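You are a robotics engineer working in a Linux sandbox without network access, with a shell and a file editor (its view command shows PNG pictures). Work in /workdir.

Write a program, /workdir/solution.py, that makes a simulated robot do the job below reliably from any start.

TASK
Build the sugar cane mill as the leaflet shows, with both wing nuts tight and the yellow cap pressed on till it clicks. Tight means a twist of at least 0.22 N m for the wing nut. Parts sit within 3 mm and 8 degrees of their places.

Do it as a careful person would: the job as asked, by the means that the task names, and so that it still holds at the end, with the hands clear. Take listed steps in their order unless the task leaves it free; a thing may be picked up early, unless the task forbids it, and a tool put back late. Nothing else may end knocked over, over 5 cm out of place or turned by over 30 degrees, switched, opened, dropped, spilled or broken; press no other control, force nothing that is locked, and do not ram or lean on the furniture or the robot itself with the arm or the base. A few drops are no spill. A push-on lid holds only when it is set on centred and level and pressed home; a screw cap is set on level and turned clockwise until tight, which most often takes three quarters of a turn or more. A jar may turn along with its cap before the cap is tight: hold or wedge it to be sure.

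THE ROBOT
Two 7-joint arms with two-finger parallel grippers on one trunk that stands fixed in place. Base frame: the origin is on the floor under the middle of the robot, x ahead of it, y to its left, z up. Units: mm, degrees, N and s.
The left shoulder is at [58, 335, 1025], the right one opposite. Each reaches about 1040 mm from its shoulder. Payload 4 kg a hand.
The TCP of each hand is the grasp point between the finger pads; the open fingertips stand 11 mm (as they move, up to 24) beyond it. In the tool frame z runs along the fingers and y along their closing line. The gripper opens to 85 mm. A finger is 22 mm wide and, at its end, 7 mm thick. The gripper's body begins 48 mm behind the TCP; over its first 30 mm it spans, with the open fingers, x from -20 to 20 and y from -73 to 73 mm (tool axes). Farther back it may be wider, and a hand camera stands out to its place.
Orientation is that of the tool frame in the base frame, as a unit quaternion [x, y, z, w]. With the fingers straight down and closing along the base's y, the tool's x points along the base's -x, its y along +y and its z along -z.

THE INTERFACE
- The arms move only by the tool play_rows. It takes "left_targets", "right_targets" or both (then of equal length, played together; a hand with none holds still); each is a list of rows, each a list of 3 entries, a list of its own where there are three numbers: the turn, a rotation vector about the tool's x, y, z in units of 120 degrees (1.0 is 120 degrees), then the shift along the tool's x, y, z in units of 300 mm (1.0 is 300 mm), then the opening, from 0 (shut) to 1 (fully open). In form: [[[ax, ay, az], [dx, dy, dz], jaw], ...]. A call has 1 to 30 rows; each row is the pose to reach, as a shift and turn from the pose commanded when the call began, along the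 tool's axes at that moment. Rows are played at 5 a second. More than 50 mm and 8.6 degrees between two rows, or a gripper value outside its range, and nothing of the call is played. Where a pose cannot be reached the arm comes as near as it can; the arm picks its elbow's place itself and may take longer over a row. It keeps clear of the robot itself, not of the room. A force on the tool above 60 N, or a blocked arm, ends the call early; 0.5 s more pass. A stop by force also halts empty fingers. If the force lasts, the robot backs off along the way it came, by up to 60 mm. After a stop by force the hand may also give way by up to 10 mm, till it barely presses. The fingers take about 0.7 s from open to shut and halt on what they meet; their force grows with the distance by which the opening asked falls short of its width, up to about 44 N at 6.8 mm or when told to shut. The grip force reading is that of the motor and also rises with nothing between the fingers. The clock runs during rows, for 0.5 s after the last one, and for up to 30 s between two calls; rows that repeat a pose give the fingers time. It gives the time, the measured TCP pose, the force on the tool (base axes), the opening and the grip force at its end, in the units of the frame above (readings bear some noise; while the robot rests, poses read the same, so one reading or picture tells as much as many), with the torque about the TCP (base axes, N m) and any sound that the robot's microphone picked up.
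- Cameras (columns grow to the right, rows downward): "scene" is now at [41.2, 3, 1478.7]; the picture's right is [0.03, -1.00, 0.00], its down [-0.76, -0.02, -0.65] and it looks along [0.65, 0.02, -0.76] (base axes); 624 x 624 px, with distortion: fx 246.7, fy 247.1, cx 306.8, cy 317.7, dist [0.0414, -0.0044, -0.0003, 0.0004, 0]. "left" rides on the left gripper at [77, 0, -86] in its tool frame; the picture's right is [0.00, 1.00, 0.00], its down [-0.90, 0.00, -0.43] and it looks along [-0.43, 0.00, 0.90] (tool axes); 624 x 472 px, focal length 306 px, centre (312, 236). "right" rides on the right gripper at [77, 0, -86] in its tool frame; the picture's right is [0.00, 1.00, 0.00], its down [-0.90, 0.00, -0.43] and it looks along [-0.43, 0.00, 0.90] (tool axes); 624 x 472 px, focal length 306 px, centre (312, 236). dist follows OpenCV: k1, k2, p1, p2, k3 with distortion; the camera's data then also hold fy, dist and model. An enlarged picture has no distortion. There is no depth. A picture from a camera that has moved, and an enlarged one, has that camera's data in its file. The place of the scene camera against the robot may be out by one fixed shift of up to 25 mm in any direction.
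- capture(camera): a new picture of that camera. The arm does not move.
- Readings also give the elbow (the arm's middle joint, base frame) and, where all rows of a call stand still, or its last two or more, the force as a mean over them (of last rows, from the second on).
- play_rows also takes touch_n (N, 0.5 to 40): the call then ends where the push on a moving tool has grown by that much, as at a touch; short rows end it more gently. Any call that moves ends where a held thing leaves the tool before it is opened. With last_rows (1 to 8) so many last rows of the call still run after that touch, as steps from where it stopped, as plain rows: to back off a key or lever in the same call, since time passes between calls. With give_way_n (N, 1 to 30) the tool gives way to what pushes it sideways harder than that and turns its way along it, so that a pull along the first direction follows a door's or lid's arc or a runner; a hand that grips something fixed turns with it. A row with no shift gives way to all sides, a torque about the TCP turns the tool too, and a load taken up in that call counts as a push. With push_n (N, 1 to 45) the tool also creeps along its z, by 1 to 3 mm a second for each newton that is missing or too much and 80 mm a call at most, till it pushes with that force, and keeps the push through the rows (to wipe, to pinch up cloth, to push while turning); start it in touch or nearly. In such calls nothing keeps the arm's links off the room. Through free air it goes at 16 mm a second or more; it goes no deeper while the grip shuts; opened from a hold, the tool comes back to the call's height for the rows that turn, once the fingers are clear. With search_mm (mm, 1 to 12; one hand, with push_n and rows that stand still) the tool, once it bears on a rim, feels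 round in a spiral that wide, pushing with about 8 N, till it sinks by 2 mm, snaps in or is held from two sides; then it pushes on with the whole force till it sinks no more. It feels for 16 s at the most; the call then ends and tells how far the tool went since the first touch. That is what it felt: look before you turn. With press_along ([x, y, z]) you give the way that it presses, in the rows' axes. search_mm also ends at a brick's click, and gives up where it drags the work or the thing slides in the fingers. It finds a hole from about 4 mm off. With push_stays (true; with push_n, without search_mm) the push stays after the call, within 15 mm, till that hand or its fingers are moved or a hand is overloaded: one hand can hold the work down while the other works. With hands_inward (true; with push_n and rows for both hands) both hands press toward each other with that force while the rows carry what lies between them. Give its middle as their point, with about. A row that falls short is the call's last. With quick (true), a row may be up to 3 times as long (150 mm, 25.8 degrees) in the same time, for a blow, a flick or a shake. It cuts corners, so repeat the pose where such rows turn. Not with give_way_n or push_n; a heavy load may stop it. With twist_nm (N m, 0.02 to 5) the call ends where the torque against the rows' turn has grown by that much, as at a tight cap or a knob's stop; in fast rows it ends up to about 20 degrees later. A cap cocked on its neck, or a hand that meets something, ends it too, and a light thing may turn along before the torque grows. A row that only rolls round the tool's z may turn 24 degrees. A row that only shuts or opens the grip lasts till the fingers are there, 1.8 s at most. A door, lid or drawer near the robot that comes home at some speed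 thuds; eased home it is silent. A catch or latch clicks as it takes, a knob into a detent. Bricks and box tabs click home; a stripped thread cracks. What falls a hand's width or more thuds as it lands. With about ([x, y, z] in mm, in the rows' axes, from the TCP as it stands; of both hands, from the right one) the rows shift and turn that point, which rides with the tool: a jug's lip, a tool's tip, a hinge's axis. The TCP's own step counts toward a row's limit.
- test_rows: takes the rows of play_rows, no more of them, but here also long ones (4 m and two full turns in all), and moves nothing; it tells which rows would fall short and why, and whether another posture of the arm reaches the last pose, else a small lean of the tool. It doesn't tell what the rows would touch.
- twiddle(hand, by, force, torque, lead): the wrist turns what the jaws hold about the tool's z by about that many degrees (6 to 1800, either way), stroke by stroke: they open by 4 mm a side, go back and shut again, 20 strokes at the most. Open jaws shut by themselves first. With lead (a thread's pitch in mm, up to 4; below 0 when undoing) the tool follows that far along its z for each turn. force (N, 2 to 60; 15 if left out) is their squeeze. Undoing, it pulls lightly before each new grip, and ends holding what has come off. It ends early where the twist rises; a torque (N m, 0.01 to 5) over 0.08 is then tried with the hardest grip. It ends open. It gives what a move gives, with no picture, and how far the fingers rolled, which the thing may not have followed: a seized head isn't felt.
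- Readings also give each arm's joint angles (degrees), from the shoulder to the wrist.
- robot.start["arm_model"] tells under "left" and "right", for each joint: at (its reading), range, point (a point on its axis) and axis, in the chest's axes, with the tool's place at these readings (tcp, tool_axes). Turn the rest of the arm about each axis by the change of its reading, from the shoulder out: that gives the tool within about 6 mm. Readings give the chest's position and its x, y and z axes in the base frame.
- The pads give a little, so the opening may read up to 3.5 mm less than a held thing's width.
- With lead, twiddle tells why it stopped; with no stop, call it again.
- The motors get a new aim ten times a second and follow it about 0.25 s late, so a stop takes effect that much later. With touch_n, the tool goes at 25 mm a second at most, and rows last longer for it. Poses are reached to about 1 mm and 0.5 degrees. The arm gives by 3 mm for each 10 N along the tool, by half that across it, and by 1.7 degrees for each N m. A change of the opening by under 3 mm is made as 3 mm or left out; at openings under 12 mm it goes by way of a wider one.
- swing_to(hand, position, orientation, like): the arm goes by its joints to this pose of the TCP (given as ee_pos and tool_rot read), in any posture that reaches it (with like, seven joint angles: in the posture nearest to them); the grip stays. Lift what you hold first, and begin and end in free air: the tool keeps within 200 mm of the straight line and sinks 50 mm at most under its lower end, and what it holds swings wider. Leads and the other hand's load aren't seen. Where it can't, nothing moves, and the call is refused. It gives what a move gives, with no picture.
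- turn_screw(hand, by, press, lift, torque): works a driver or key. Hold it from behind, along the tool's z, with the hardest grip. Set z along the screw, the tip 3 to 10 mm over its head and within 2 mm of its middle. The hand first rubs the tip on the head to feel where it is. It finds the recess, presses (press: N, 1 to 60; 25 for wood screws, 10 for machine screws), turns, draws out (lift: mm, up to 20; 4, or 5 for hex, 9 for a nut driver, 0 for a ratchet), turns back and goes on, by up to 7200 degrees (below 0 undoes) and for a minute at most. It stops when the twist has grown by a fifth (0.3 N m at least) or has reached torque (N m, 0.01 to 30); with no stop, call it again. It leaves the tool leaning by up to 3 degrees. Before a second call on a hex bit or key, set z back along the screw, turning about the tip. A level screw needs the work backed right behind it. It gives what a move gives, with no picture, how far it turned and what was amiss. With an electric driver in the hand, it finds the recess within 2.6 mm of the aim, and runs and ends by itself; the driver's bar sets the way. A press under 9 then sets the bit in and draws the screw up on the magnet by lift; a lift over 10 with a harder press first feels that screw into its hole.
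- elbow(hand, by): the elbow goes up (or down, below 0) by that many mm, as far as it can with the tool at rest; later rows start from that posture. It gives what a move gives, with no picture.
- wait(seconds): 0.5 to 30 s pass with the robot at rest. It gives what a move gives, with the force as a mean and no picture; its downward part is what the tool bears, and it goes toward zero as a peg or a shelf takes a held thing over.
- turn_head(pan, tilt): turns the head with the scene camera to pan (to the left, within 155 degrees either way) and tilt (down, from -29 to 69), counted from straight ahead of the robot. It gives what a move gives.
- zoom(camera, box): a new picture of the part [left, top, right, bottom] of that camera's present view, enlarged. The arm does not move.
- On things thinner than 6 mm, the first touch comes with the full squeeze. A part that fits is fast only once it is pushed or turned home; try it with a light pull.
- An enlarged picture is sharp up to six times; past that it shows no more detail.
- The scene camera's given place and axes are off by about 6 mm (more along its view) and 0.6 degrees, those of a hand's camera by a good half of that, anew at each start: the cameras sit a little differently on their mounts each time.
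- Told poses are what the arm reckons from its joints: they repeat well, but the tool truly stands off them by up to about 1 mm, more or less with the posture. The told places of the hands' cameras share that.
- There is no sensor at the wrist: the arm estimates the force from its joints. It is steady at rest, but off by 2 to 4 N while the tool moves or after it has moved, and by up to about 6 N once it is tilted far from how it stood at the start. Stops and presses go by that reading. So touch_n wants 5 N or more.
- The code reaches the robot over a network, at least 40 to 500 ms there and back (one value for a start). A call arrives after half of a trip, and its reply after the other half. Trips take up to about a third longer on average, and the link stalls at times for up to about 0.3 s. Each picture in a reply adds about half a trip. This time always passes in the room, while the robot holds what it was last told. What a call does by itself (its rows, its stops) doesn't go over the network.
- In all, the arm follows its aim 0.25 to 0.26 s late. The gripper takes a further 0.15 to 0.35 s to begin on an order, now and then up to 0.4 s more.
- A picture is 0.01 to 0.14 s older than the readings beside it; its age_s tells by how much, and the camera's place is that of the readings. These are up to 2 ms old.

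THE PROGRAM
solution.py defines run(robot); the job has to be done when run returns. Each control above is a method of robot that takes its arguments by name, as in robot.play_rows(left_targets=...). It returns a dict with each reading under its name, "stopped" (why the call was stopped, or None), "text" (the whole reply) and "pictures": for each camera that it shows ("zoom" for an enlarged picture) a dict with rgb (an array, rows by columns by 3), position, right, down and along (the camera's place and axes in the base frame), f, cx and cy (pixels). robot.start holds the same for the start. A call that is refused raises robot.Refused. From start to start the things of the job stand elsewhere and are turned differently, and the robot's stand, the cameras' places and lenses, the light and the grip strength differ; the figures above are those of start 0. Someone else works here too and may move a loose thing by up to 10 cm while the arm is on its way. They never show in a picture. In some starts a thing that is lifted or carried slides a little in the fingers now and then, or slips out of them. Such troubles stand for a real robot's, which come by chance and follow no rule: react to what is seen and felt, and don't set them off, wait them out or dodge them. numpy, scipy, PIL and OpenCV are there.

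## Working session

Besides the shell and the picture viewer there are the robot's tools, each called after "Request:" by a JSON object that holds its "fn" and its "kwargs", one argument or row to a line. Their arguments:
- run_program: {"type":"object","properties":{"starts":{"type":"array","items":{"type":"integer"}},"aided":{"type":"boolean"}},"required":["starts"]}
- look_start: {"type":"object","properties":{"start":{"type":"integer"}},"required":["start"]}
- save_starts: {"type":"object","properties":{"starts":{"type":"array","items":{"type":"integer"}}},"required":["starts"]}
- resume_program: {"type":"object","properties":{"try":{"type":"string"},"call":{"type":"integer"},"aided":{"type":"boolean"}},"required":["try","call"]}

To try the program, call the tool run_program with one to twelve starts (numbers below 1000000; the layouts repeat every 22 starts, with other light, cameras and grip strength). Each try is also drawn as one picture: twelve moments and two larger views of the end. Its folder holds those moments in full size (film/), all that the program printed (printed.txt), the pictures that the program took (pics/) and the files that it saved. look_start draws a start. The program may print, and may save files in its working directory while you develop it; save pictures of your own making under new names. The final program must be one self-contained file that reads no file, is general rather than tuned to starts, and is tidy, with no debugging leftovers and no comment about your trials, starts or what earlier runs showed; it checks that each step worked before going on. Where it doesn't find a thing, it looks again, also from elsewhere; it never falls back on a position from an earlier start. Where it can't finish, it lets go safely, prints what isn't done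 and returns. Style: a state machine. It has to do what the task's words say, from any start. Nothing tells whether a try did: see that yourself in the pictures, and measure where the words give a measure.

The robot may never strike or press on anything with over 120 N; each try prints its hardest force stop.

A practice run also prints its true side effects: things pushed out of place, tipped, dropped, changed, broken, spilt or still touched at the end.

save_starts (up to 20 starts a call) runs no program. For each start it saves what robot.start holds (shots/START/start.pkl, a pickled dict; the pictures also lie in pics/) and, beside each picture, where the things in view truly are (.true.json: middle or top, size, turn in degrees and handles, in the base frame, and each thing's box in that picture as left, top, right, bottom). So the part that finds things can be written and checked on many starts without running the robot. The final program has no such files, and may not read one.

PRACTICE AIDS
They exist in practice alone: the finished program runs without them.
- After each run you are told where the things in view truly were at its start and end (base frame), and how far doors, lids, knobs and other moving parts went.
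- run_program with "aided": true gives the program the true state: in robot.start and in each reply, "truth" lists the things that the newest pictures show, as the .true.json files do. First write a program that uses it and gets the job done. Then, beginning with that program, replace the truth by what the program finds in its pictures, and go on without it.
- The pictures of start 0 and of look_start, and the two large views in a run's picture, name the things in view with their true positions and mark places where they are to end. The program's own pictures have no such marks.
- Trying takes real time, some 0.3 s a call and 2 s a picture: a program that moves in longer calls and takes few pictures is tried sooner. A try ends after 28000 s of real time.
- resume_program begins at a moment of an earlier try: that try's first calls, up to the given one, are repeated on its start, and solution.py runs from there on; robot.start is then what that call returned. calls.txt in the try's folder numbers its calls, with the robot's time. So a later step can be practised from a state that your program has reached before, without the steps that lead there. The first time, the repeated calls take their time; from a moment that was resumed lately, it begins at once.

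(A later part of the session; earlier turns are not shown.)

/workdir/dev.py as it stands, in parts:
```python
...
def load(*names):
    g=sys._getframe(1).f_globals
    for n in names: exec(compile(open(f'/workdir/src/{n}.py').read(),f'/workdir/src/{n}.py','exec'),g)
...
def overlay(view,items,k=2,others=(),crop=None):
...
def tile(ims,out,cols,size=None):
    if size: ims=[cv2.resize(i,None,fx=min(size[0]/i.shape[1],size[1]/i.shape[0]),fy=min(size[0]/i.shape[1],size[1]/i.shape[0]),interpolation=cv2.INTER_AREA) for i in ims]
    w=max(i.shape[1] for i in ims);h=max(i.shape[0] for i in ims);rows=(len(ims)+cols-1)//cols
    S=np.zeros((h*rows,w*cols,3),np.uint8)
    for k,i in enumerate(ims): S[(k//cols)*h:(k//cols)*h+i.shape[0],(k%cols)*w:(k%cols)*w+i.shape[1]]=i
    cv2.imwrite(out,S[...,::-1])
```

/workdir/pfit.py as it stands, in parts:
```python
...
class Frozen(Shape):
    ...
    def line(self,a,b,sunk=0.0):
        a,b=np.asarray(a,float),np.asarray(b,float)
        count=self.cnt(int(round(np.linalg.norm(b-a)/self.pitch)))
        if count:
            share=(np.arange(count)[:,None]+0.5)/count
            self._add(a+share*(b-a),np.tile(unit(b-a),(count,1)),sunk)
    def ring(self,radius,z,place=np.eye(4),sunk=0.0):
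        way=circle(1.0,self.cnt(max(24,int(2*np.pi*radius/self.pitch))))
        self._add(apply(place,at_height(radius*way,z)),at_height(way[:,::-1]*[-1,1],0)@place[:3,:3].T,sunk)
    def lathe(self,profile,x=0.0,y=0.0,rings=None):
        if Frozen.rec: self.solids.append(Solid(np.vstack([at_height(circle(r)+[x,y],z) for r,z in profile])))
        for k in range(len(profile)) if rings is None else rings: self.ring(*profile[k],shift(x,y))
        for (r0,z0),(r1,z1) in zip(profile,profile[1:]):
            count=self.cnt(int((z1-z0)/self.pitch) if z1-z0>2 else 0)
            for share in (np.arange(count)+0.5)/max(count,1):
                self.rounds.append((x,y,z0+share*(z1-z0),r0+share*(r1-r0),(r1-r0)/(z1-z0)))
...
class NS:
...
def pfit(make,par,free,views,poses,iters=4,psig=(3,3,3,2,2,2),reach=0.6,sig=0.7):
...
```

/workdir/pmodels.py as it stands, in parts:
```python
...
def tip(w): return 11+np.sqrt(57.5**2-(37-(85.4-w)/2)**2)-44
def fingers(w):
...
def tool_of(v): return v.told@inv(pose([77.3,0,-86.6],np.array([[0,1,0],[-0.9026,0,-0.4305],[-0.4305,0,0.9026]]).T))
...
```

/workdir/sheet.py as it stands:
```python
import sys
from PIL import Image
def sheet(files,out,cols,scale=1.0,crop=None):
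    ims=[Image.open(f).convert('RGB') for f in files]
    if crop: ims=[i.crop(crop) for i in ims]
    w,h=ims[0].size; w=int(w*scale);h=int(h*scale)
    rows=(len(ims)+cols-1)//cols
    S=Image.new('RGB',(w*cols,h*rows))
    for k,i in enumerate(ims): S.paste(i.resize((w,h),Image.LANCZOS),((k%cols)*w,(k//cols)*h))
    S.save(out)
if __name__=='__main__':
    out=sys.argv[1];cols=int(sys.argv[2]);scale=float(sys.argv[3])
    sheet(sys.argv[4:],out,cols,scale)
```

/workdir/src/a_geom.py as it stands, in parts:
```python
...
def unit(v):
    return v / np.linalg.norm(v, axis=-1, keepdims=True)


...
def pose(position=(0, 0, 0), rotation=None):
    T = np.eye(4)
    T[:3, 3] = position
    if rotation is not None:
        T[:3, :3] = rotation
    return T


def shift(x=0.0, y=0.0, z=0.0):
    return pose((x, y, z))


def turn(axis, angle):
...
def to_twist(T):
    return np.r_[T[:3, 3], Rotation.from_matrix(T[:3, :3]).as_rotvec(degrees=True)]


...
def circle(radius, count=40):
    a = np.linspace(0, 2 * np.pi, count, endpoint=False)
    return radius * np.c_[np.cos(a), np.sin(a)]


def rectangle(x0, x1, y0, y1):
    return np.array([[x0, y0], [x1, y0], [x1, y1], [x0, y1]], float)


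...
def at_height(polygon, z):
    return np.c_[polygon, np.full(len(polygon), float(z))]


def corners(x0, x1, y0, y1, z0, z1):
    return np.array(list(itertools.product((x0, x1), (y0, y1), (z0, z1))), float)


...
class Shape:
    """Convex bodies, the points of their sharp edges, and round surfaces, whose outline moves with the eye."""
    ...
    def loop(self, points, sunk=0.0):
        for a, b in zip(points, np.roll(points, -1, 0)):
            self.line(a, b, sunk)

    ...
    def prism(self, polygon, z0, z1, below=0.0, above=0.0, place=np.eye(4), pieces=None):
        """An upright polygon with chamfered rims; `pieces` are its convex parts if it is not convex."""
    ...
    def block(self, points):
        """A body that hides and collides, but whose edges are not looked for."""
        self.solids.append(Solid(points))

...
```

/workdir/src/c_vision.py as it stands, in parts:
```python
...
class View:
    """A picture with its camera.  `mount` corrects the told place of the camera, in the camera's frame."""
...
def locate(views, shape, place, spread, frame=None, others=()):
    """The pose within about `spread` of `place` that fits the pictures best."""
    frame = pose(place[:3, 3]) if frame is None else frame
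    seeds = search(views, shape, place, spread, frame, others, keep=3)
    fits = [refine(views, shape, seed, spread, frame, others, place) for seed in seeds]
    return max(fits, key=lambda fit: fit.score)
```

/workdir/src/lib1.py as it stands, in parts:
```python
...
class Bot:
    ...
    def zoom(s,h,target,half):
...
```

View /workdir/v/s2.png

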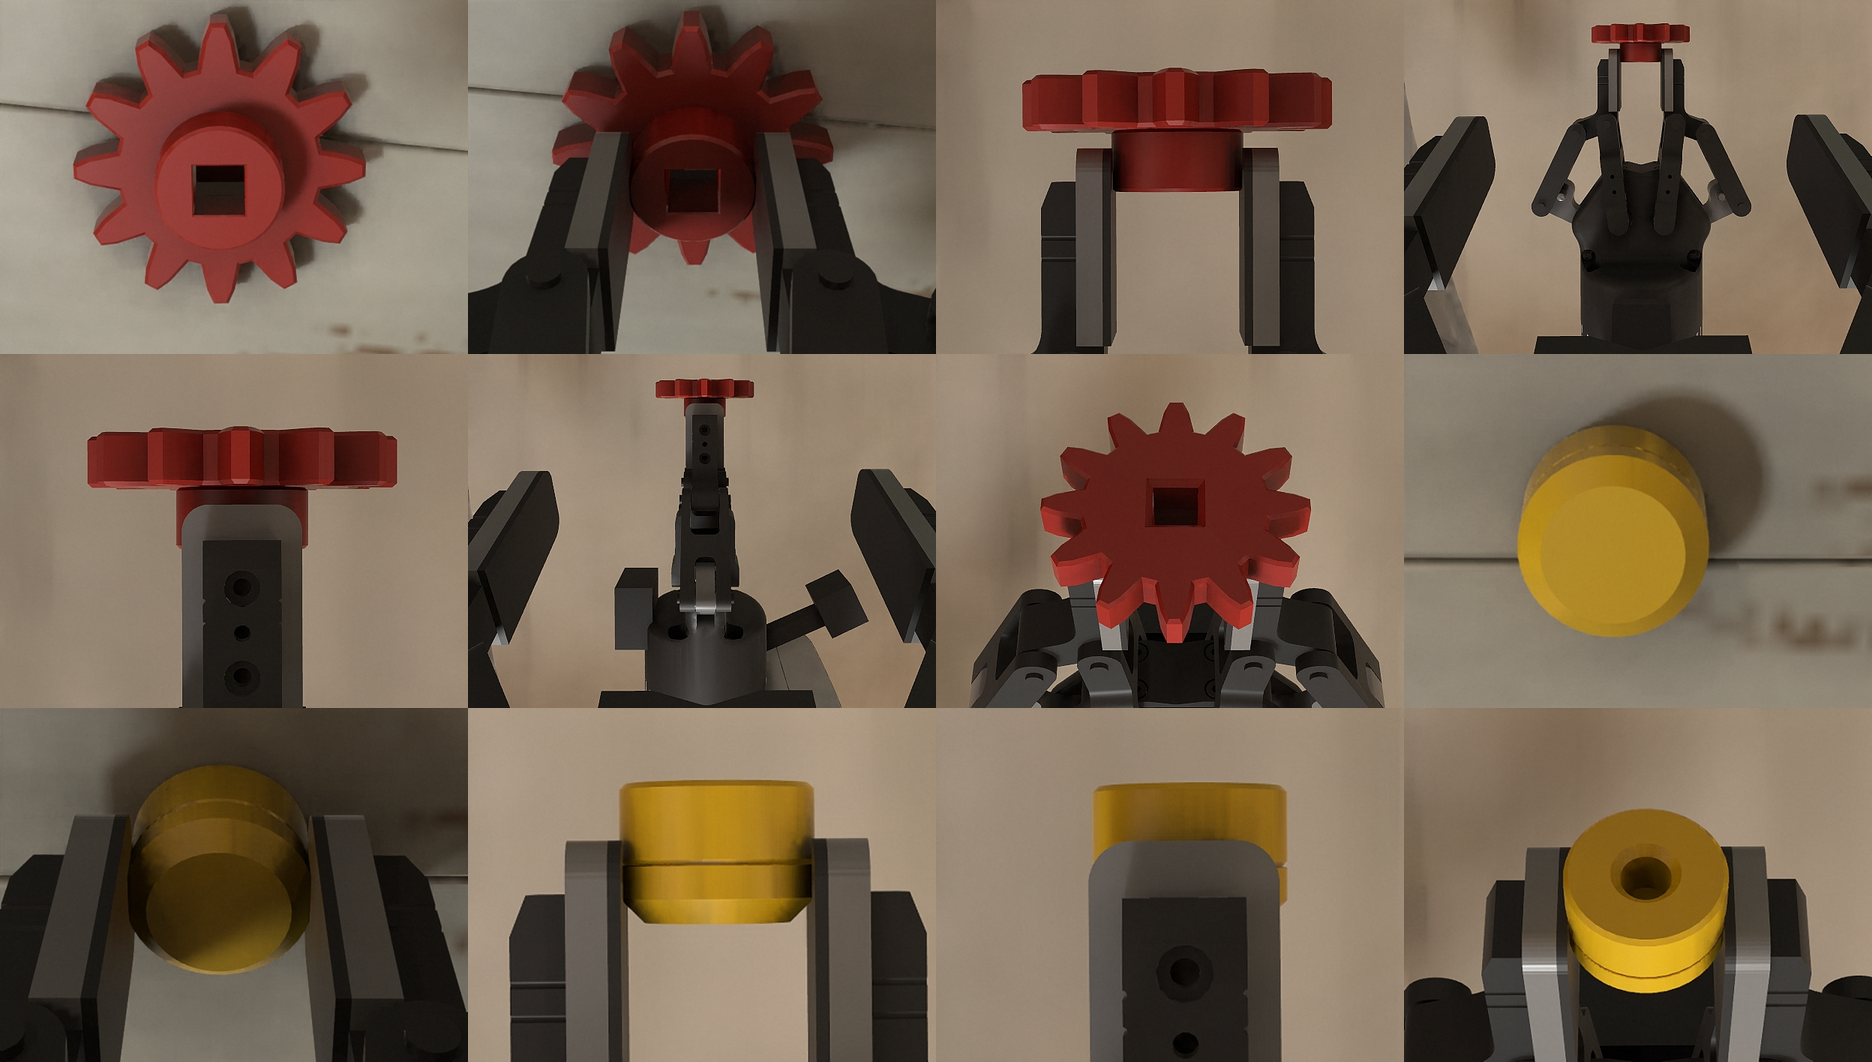

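View /workdir/v/s3.png

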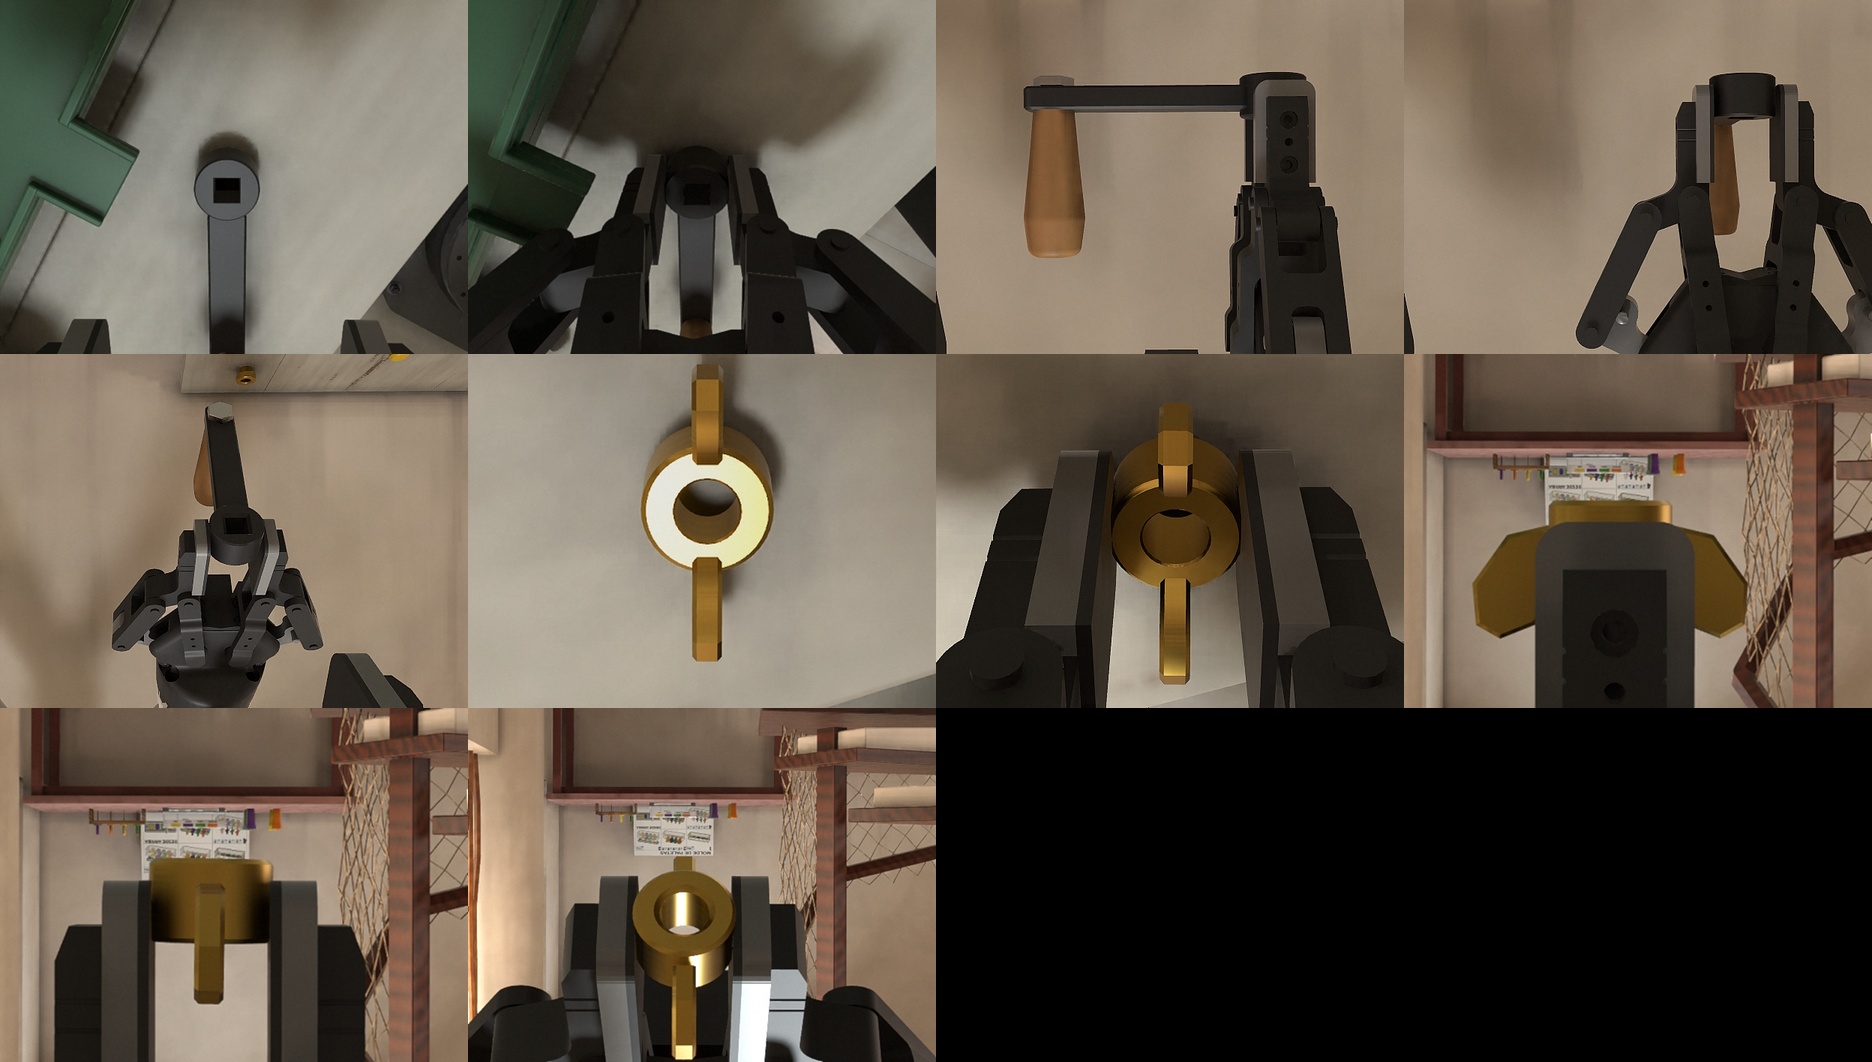

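View /workdir/v/s4.png

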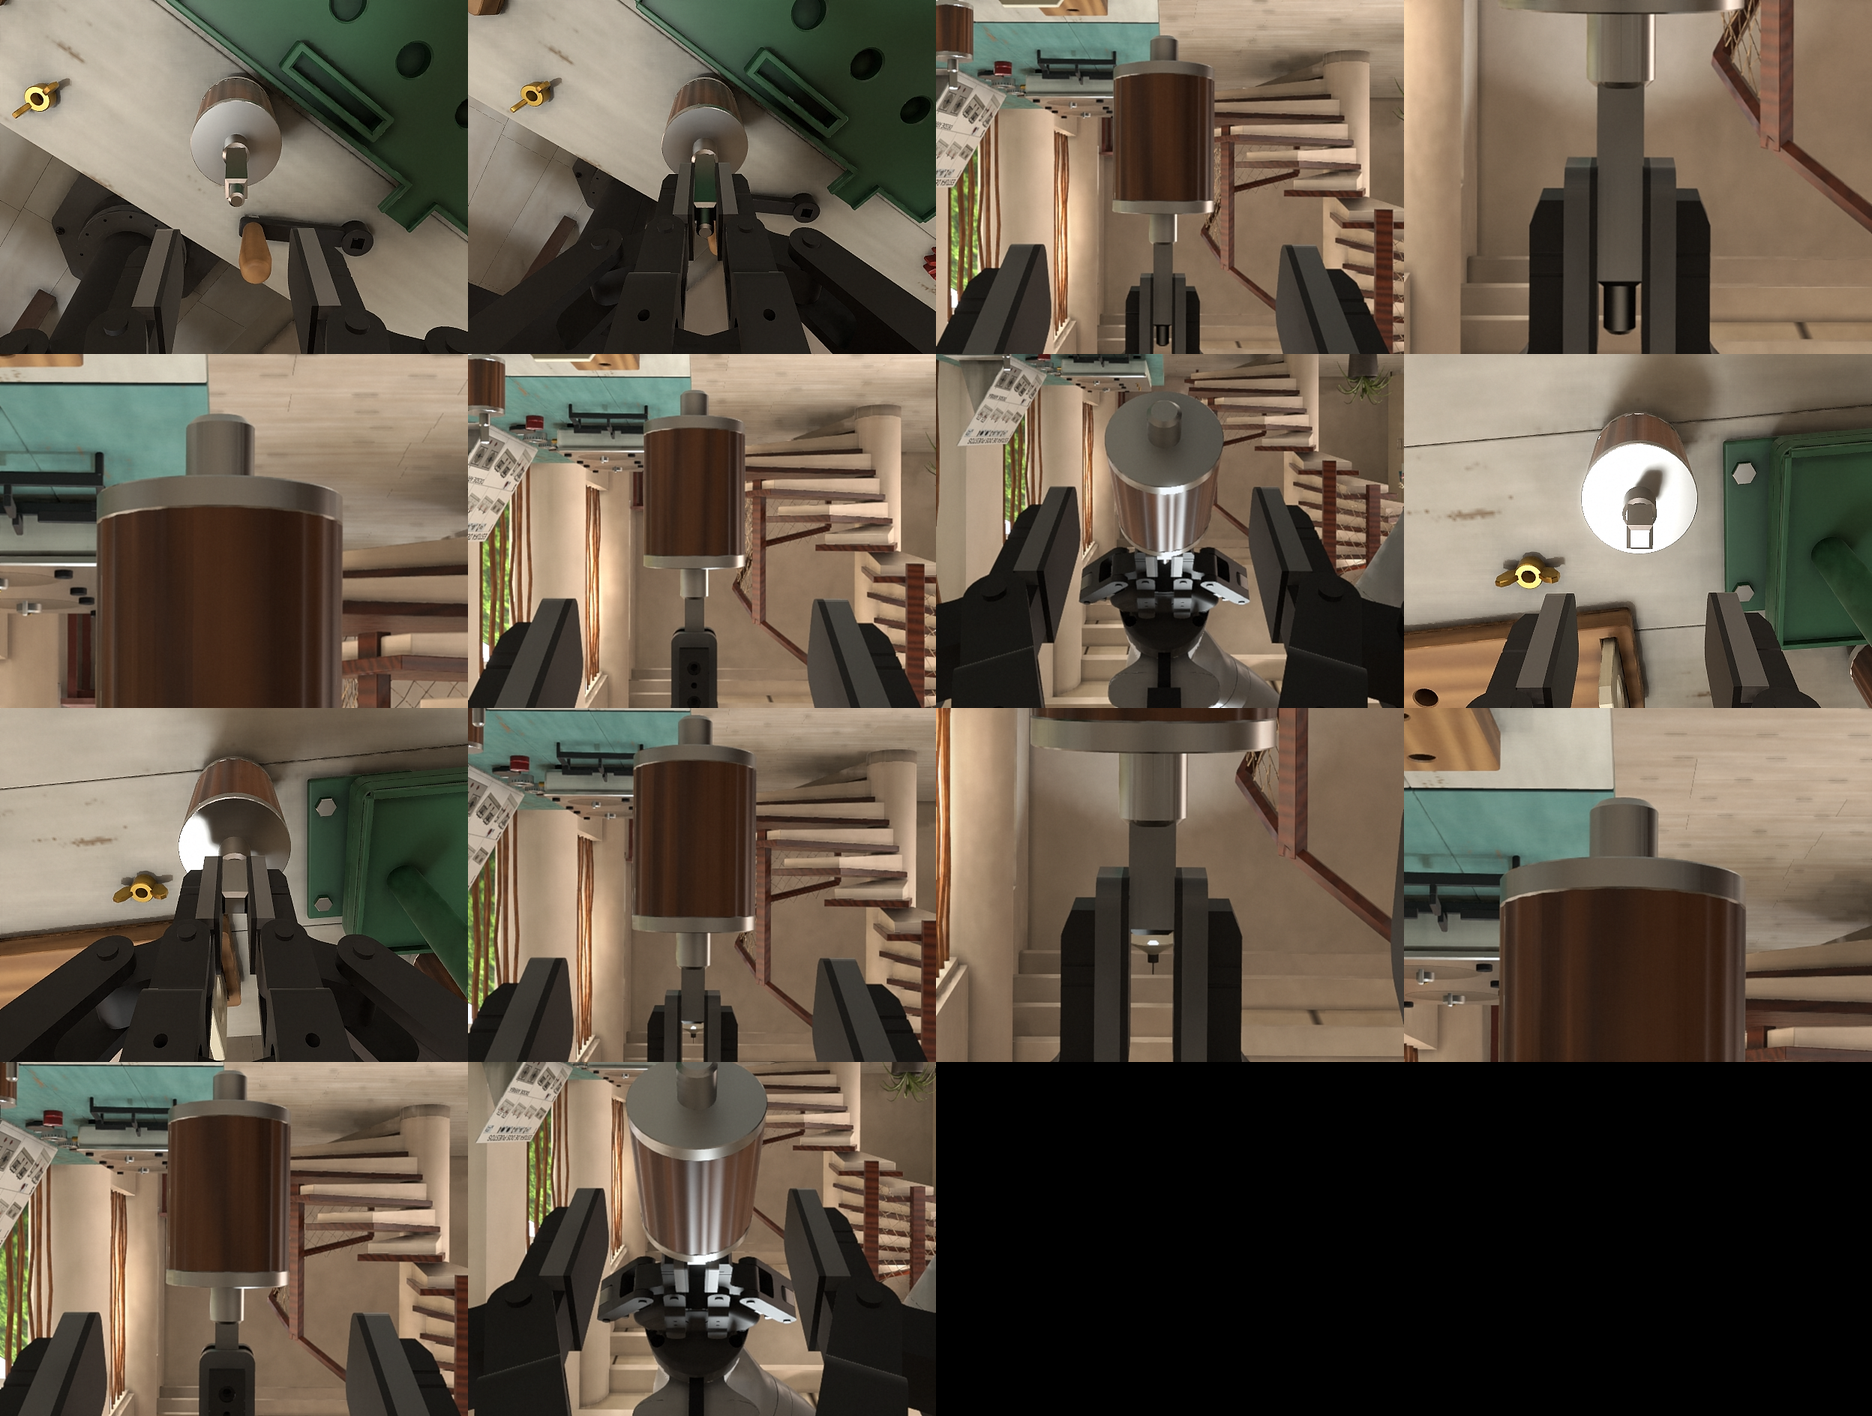

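```bash
cd /workdir; cat > r5.py <<'EOF'
from pmodels import *
D='runs/005_start0'
nom=pose([77.3,0,-86.6],np.array([[0,1,0],[-0.9026,0,-0.4305],[-0.4305,0,0.9026]]).T)
def pads(w):
    s=Shape(0.7);h=w/2+.13;t=tip(w)
    a=np.radians(np.linspace(0,90,4))
    arc=np.c_[6.5+4.5*np.cos(a),t-4.5+4.5*np.sin(a)]
    poly=np.r_[[[11,t-37.6]],arc,arc[::-1]*[-1,1],[[-11,t-37.6]]]
    for g in(1,-1):
        P=lambda y:np.c_[poly[:,0],np.full(len(poly),g*y),poly[:,1]]
        s.loop(P(h));s.line(*P(h+6.66)[:2]);s.line(*P(h+1.56)[:2]);s.line(*P(h+1.56)[[0,-1]])
        s.line(P(h)[0],P(h+6.66)[0]);s.line(P(h)[3],P(h+6.66)[3])
        s.block(np.r_[P(h),P(h+6.66)]);s.block(corners(-7.5,7.5,g*(h+1.5),g*(h+25),t-70,t-36.6));s.block(corners(-19.5,19.5,g*(h-3),g*(h+25),t-70,t-50))
    return s
fs=sorted(glob.glob(D+'/pics/*zoom.png'))
LOG=pickle.load(open(D+'/log.pkl','rb'))
L=[x for x in LOG if x[0]=='zoom']
Z={int(os.path.basename(f)[:3]):(f,l) for f,l in zip(fs,L)}
def tool(n,h): s=Z[n][1][3]; return pose(s[h+'_ee_pos'],Rotation.from_quat(s[h+'_tool_rot']).as_matrix())
def width(n,h): return Z[n][1][3][h+'_grip_width']
MOUNT={}
for h,n in(('left',19),('right',168)):
    v=View(pic(Z[n][0]));v.pose=nom
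    f=locate([v],pads(85.2),np.eye(4),[8,8,9,.7,.7,.7],frame=pose(nom[:3,3]));MOUNT[h]=inv(nom)@inv(f.pose)@nom
def view(n):
    f,l=Z[n];h=l[1]['camera'];v=View(pic(f),MOUNT[h]);v.h=h
    v.blockers=[(fingers(width(n,g)),tool(n,g) if g!=h else tool_of(v)) for g in('left','right')]
    return v
TR={}
for t in json.load(open('shots/0/pics/000_scene.true.json')) if isinstance(json.load(open('shots/0/pics/000_scene.true.json')),list) else []: TR.setdefault(t['name'],[]).append(t)
if __name__=='__main__':
    print(len(fs),len(L),{h:to_twist(m) for h,m in MOUNT.items()})
    for n in Z: print(n,Z[n][1][1]['camera'],width(n,'left'),width(n,'right'),tool(n,Z[n][1][1]['camera'])[:3,3],end=' | ')
    print(open('shots/0/pics/000_scene.true.json').read()[:700])
EOF
python3 r5.py; grep -n -i "true\|start" runs/005_start0/printed.txt | head
```

```text
48 48 {'left': array([-0.34,  2.84,  2.24, -0.37, -0.15,  0.33]), 'right': array([-0.92,  8.84, -2.62,  0.29, -0.41,  0.84])}
9 right 85.3 55.1 [ 609.8 -341.9  875.4] | 12 right 85.3 29.9 [ 609.6 -342.1  755.7] | 18 left 85.3 29.9 [ 470.   149.8 1038.7] | 19 left 85.3 29.9 [ 470.   149.8 1038.7] | 21 left 85.3 0.0 [ 469.8  149.8 1038.8] | 22 left 85.3 0.0 [ 469.8  149.8 1038.8] | 26 left 85.3 0.0 [ 469.8  149.6 1038.8] | 42 right 85.3 50.4 [ 613.8 -230.9  878.8] | 46 right 85.3 26.0 [ 613.9 -230.8  758.4] | 51 left 85.3 26.0 [ 470.1  148.7 1038.5] | 52 left 85.3 26.0 [ 470.1  148.7 1038.5] | 55 left 85.3 26.0 [ 470.   148.9 1038.6] | 56 left 85.3 26.0 [ 470.   148.9 1038.6] | 60 left 85.3 26.0 [ 470.1  149.2 1038.6] | 75 right 85.3 49.9 [ 767.1 -401.2  872.1] | 79 right 85.3 23.9 [ 766.5 -401.   752. ] | 84 left 85.3 23.9 [ 470.3  149.3 1038.3] | 87 left 85.3 23.9 [ 470.1  149.3 1038.3] | 90 left 85.3 23.9 [ 470.   149.3 1038.3] | 104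 right 85.3 52.0 [568.2 -40.9 867.6] | 107 right 85.3 26.0 [568.5 -40.7 749. ] | 112 left 85.3 26.0 [ 430.3  149.1 1068.9] | 114 left 85.3 26.0 [ 430.1  149.1 1068.8] | 118 left 85.3 26.0 [ 430.1  149.1 1068.7] | 132 left 42.9 50.7 [518.5 220.4 868.7] | 135 left 17.9 50.7 [518.9 220.9 748.1] | 140 right 17.9 50.7 [ 469.8 -149.7 1038. ] | 142 right 17.9 50.7 [ 469.7 -149.6 1038.1] | 146 right 17.9 50.7 [ 469.7 -149.7 1038.1] | 159 left 34.1 50.7 [594.8 103.9 932.3] | 163 left 9.1 50.7 [595.3 103.4 862.6] | 168 right 9.1 50.7 [ 470.  -186.5  988.3] | 169 right 9.1 50.7 [ 470.  -186.5  988.3] | 170 right 9.1 50.7 [ 470.  -186.5  988.3] | 172 right 9.1 50.7 [ 469.9 -186.4  988.2] | 175 right 9.1 50.7 [ 470.2 -186.7  987.9] | 189 left 33.5 50.7 [746.1 256.  920.3] | 192 left 9.1 50.7 [746.1 256.5 850.3] | 196 right 9.1 50.7 [ 470.  -149.8  993.5] | 197 right 9.1 50.7 [ 470.  -149.8  993.5] | 198 right 9.1 50.7 [ 470.  -149.8  993.5] | 201 right 9.1 50.7 [ 469.9 -149.7  993.6] | 204 right 9.1 50.7 [ 470.  -148.7  993.3] | 216 left 34.1 50.7 [597.9 284.9 919.4] | 219 left 8.1 50.7 [598.1 284.9 799.8] | 224 right 8.1 50.7 [ 470.3 -148.7 1017.9] | 226 right 8.1 50.7 [ 470.1 -148.9 1017.9] | 229 right 8.1 50.7 [ 470.1 -149.  1017.8] | {"time_s": 0.0, "things": [{"name": "brass bush", "centre": [860.0, 272.0, 729.0], "size": [30.0, 30.0, 19.0], "yaw": -77.0, "tilt": 0, "foot_top_z": [720.0, 739.0]}, {"name": "short roller", "centre": [746.0, 256.0, 782.0], "size": [50.0, 50.0, 124.0], "yaw": -95.0, "tilt": 0, "foot_top_z": [720.0, 844.0], "box": [244, 281, 260, 305]}, {"name": "red gear wheel", "centre": [614.0, -231.0, 731.0], "size": [61.0, 61.0, 22.0], "yaw": -84.0, "tilt": 0, "foot_top_z": [720.0, 742.0], "box": [367, 324, 383, 338]}, {"name": "brass bush", "centre": [610.0, -342.0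, 729.0], "size": [30.0, 30.0, 19.0], "yaw": -159.0, "tilt": 0, "foot_top_z": [720.0, 739.0], "box": [401, 327, 410, 335]}, {"name": "long d
```

```bash
cd /workdir; sed -i "s/f=locate(\[v\],pads(85.2)/f=locate([v],pads(width(n,h))/; s/^TR={}/TR=json.load(open('shots\/0\/pics\/000_scene.true.json'))['things']/; /^for t in json.load/d" r5.py
cat >> pmodels.py <<'EOF'
def bush(p,S=Shape):
    s=S(0.7)
    s.lathe([(p.sr-p.c,0),(p.sr,p.c),(p.sr,p.sh)],rings=[0,1])
    s.lathe([(p.r-p.c,p.sh),(p.r,p.sh+p.c),(p.r,p.h-p.c),(p.r-p.c,p.h)])
    s.ring(p.bo,p.h);s.ring(p.bi,p.h-p.bd,sunk=p.bd)
    return s
BUSH=dict(sr=10,sh=10,r=15,h=19,c=0.8,bo=8.85,bi=7.4,bd=1.4)
def square(a): return rectangle(-a,a,-a,a)
def gear(p,S=Shape):
    s=S(0.9)
    tooth=np.array([[p.r0,-p.w0],[p.r1,-p.w1],[p.r2,-p.w2],[p.r2,p.w2],[p.r1,p.w1],[p.r0,p.w0]])
    teeth=[tooth@turn('z',30*k)[:2,:2].T for k in range(12)]
    core=np.vstack([t[[0,-1]] for t in teeth])
    pieces=[np.r_[t[:1]-2*unit(t[0]+t[-1]),t[1:-1],t[-1:]-2*unit(t[0]+t[-1])] for t in teeth]
    s.prism(np.vstack(teeth),0,p.t,p.c,p.c,pieces=pieces+[core] if S is Shape or Frozen.rec else [])
    s.lathe([(p.hr,p.t),(p.hr,p.h-p.hc),(p.hr-p.hc,p.h)])
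    s.loop(at_height(square(p.b),p.h))
    s.loop(at_height(square(p.bo),0))
    return s
GEAR=dict(r0=22,w0=4.3,r1=27,w1=3.3,r2=30.5,w2=1.6,t=10,c=0.6,hr=13,h=22,hc=0.6,b=4.9,bo=6.3)
def cap(p,S=Shape):
    s=S(0.7)
    s.lathe([(p.r-p.c,0),(p.r,p.c),(p.r,p.g),(p.r,p.k),(p.tr,p.h)])
    s.ring(p.bo,0);s.ring(p.bi,p.bd,sunk=p.bd)
    return s
CAP=dict(r=12,c=0.6,g=10,k=14,tr=9,h=17,bo=5,bi=3.5,bd=1.5)
def crank(p,S=Shape):
    s=S(0.9)
    s.lathe([(p.r-p.c,0),(p.r,p.c),(p.r,p.h-p.c),(p.r-p.c,p.h)])
    s.loop(at_height(square(p.b),p.h));s.loop(at_height(square(p.bo),0))
    s.pitch=1.6
    s.prism(np.array([[10.5,-p.w],[p.e-4,-p.w],[p.e,-p.w+4],[p.e,p.w-4],[p.e-4,p.w],[10.5,p.w]]),p.z0,p.z1,p.c,p.c)
    s.lathe([(p.r0,p.z1),(p.r1,p.zk),(p.r2,p.zt-1),(p.r2-1,p.zt)],p.L,0,rings=[0,3])
    s.block(at_height(circle(7,6)+[p.L,0],0).tolist()+at_height(circle(7,6)+[p.L,0],p.z0).tolist())
    return s
CRANK=dict(r=13,c=0.6,h=16,b=4.9,bo=6.3,w=7.5,e=98,z0=4,z1=12,L=88,r0=8,r1=11,zk=55,r2=9,zt=70)
def nut(p,S=Shape):
    s=S(0.6)
    s.lathe([(p.r-p.c,0),(p.r,p.c),(p.r,p.h-p.c),(p.r-p.c,p.h)])
    s.ring(p.b,p.h);s.ring(p.b,0)
    wing=np.array([[p.x0,p.z0],[p.x1,p.z1],[p.x2,p.z2],[p.x3,p.z3],[p.x4,p.z4],[p.x0,p.z5]])
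    for a in(0,180): s.prism(wing,-p.t,p.t,p.c,p.c,place=turn('z',a)@turn('x',90))
    return s
NUT=dict(r=9,c=0.6,h=12,b=4.3,t=2,x0=6,z0=3,x1=15,z1=5,x2=20,z2=12,x3=19.5,z3=18,x4=16,z4=20,z5=12)
def roller(p,S=Shape,long=False):
    s=S(1.0)
    s.lathe([(p.sr-p.sc,0),(p.sr,p.sc),(p.sr,p.z1)],rings=[0,1])
    s.pitch=2.
    s.lathe([(p.r-p.c,p.z1),(p.r,p.z1+p.c),(p.r,p.z1+p.d),(p.r,p.z2-p.d),(p.r,p.z2-p.c),(p.r-p.c,p.z2)],rings=[1,2,3,4,5])
    s.pitch=.7
    s.lathe([(p.sr,p.z2),(p.sr,p.z3-p.c3),(p.sr-p.c3,p.z3)])
    s.prism(square(p.a),p.z3,p.z4l if long else p.z4,0,p.c4)
    if long: s.lathe([(p.pr,p.z4l),(p.pr,p.z5-p.c5),(p.pr-p.c5,p.z5)])
    return s
ROLLER=dict(sr=7,sc=1.2,z1=15,r=25,c=0.6,d=6,z2=87,z3=103,c3=1,a=4.5,z4=124,z4l=142,c4=1,pr=3.2,z5=152,c5=1)
EOF
cat > m7.py <<'EOF'
from r5 import *
def truth(name,xy):
    t=min((t for t in TR if name in t['name']),key=lambda t:np.hypot(*(np.array(t['centre'][:2])-xy)))
    return pose((*t['centre'][:2],t['foot_top_z'][0]))@turn('z',t['yaw'])
def go(make,par,free,name,h,n0,n1,rest,yawfree=0,fix=np.eye(4),out='v/s.png',extra=()):
    sh=make(NS(par));v0=view(n0);T=truth(name,tool(n0,h)[:2,3])@fix
    f0=locate([v0],sh,T,[4,4,2,.5,.5,yawfree]);vs=[v0];ps=[f0.pose]
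    inh=inv(tool(n1,h))@f0.pose
    for n in[n1]+list(rest):
        v=view(n);P=tool(n,h)@inh
        sp=[4,4,4,2,2,2]
        f=locate([v],sh,P,np.array([4,4,4,2,2,2.]));vs.append(v);ps.append(f.pose)
    par,ps=pfit(make,par,free,vs,ps,reach=0.5,sig=1.0,iters=5,psig=(1.5,1.5,1.5,1,1,1))
    print([to_twist(inv(tool(n,h))@p)[:3] for n,p in zip([n1]+list(rest),ps[1:])])
    tile([overlay(v,[(make(NS(par)),p)],k=1.5,crop=25) for v,p in zip(vs,ps)],out,4,(470,400))
    return par
if __name__=='__main__':
    w=sys.argv[1]
    if 'b' in w: go(bush,BUSH,['sr','sh','h','c','bo','bi','bd'],'bush','right',9,12,[18],out='v/b.png')
    if 'g' in w: go(gear,GEAR,[k for k in GEAR if k!='hr'],'gear','right',42,46,[51,55,60],3,out='v/g.png')
    if 'c' in w: go(cap,CAP,[k for k in CAP if k!='r'],'cap','right',75,79,[84,87,90],out='v/c.png')
    if 'k' in w: go(crank,CRANK,[k for k in CRANK if k!='r'],'crank','right',104,107,[112,114,118],3,shift(-42.5),out='v/k.png')
    if 'n' in w: go(nut,NUT,[k for k in NUT if k!='r'],'nut','left',132,135,[140,142,146],3,out='v/n.png')
    if 'l' in w: go(lambda p,S=Shape:roller(p,S,True),ROLLER,[k for k in ROLLER if k not in('r','z4')],'long','left',159,163,[168,169,170,172,175],3,out='v/l.png')
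    if 's' in w: go(roller,ROLLER,[k for k in ROLLER if k not in('r','z4l','pr','z5','c5')],'short','left',189,192,[196,197,198,201,204],3,out='v/r.png')
EOF
(python3 m7.py bgck > v/o1.txt 2>&1 &  python3 m7.py nls > v/o2.txt 2>&1; wait); cat v/o1.txt v/o2.txt; python3 -c "
import cv2,numpy as np
ims=[cv2.imread(f'v/{k}.png') for k in 'bgck'];w=max(i.shape[1] for i in ims)
cv2.imwrite('v/s.png',np.vstack([np.pad(i,((0,0),(0,w-i.shape[1]),(0,0))) for i in ims]))"
```

```text
sr=9.95(0.03), sh=9.89(0.03), h=18.95(0.05), c=0.71(0.01), bo=8.87(0.02), bi=7.35(0.02), bd=1.47(0.05)
scores [0.94 0.92 0.94]
[array([ 0.72, -0.63, 34.99]), array([-0.07,  0.32, 35.82])]
r0=21.94(0.05), w0=4.11(0.02), r1=26.81(0.06), w1=3.11(0.02), r2=30.39(0.05), w2=1.62(0.02), t=10.08(0.03), c=0.82(0.01), h=22.07(0.05), hc=0.69(0.03), b=5.09(0.05), bo=6.13(0.09)
scores [0.81 0.76 0.85 0.86 0.75]
[array([ 0.23, -0.43, 38.2 ]), array([-1.13,  0.27, 38.44]), array([ 0.71,  1.35, 38.25]), array([-0.65,  0.36, 37.9 ])]
c=0.68(0.01), g=10.05(0.03), k=14.06(0.03), tr=9.00(0.01), h=17.07(0.04), bo=5.17(0.03), bi=3.74(0.03), bd=1.43(0.07)
scores [0.92 0.94 0.95 0.92 0.92]
[array([ 1.16, -0.34, 31.25]), array([-0.71,  0.5 , 31.84]), array([ 1.08,  1.85, 31.68]), array([ 0.27,  0.64, 31.19])]
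c=0.67(0.03), h=16.08(0.07), b=5.19(0.05), bo=6.54(0.09), w=7.53(0.03), e=98.35(0.35), z0=3.98(0.10), z1=11.89(0.10), L=88.17(0.30), r0=7.46(0.12), r1=11.11(0.13), zk=55.08(0.73), r2=9.14(0.21), zt=70.04(0.32)
scores [0.81 0.76 0.71 0.79 0.8 ]
[array([-2.45, -0.77, 28.56]), array([-0.98,  1.73, 28.9 ]), array([-3.33,  0.62, 28.33]), array([-2.67,  0.79, 28.11])]
c=0.64(0.01), h=12.06(0.04), b=4.35(0.02), t=2.06(0.01), x0=5.99(0.20), z0=2.87(0.13), x1=15.03(0.06), z1=5.02(0.05), x2=20.03(0.04), z2=11.98(0.05), x3=19.56(0.05), z3=18.09(0.06), x4=15.96(0.05), z4=20.12(0.05), z5=12.23(0.25)
scores [0.94 0.91 0.85 0.87 0.8 ]
[array([ 0.27, -0.37, 28.44]), array([ 2.43, -2.28, 26.37]), array([-3.52, -1.67, 26.55]), array([ 0.83, -1.74, 24.97])]
sr=6.97(0.02), sc=1.80(0.05), z1=15.83(0.08), c=0.39(0.04), d=5.90(0.05), z2=86.44(0.15), z3=102.60(0.17), c3=1.39(0.05), a=4.63(0.02), z4l=142.33(0.21), c4=1.33(0.06), pr=3.29(0.04), z5=152.31(0.22), c5=1.00(0.07)
scores [0.85 0.84 0.79 0.88 0.83 0.78 0.76]
[array([ -0.14,  -0.22, 142.34]), array([ -4.17,  -1.33, 141.31]), array([  5.45,  -0.72, 142.48]), array([ -2.2 ,  -1.27, 141.08]), array([  1.43,  -4.02, 141.3 ]), array([ -2.15,  -1.27, 139.36])]
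sr=6.99(0.02), sc=1.80(0.06), z1=15.67(0.08), c=0.45(0.03), d=5.98(0.04), z2=86.67(0.15), z3=102.78(0.16), c3=1.31(0.04), a=4.70(0.02), z4=124.09(0.18), c4=1.35(0.05)
scores [0.85 0.85 0.78 0.76 0.86 0.75 0.39]
[array([ -0.32,   0.39, 129.68]), array([ -3.74,  -1.49, 135.8 ]), array([  0.05,  -0.89, 136.22]), array([ -1.43,  -1.33, 135.21]), array([  1.39,  -3.91, 135.81]), array([ -9.28,  -3.89, 129.2 ])]
```

```bash
cd /workdir; python3 -c "
import cv2,numpy as np
ims=[cv2.imread(f'v/{k}.png') for k in 'knl'];w=max(i.shape[1] for i in ims)
a=np.vstack([np.pad(i,((0,0),(0,w-i.shape[1]),(0,0))) for i in ims]);cv2.imwrite('v/s.png',cv2.resize(a,None,fx=.75,fy=.75,interpolation=cv2.INTER_AREA))"; d=runs/005_start0/pics; python3 sheet.py v/s2.png 3 0.8 $d/{216,219,224,226,229}_zoom.png; ls runs/003_start0/pics/*zoom.png | wc -l
```

```text
19
```

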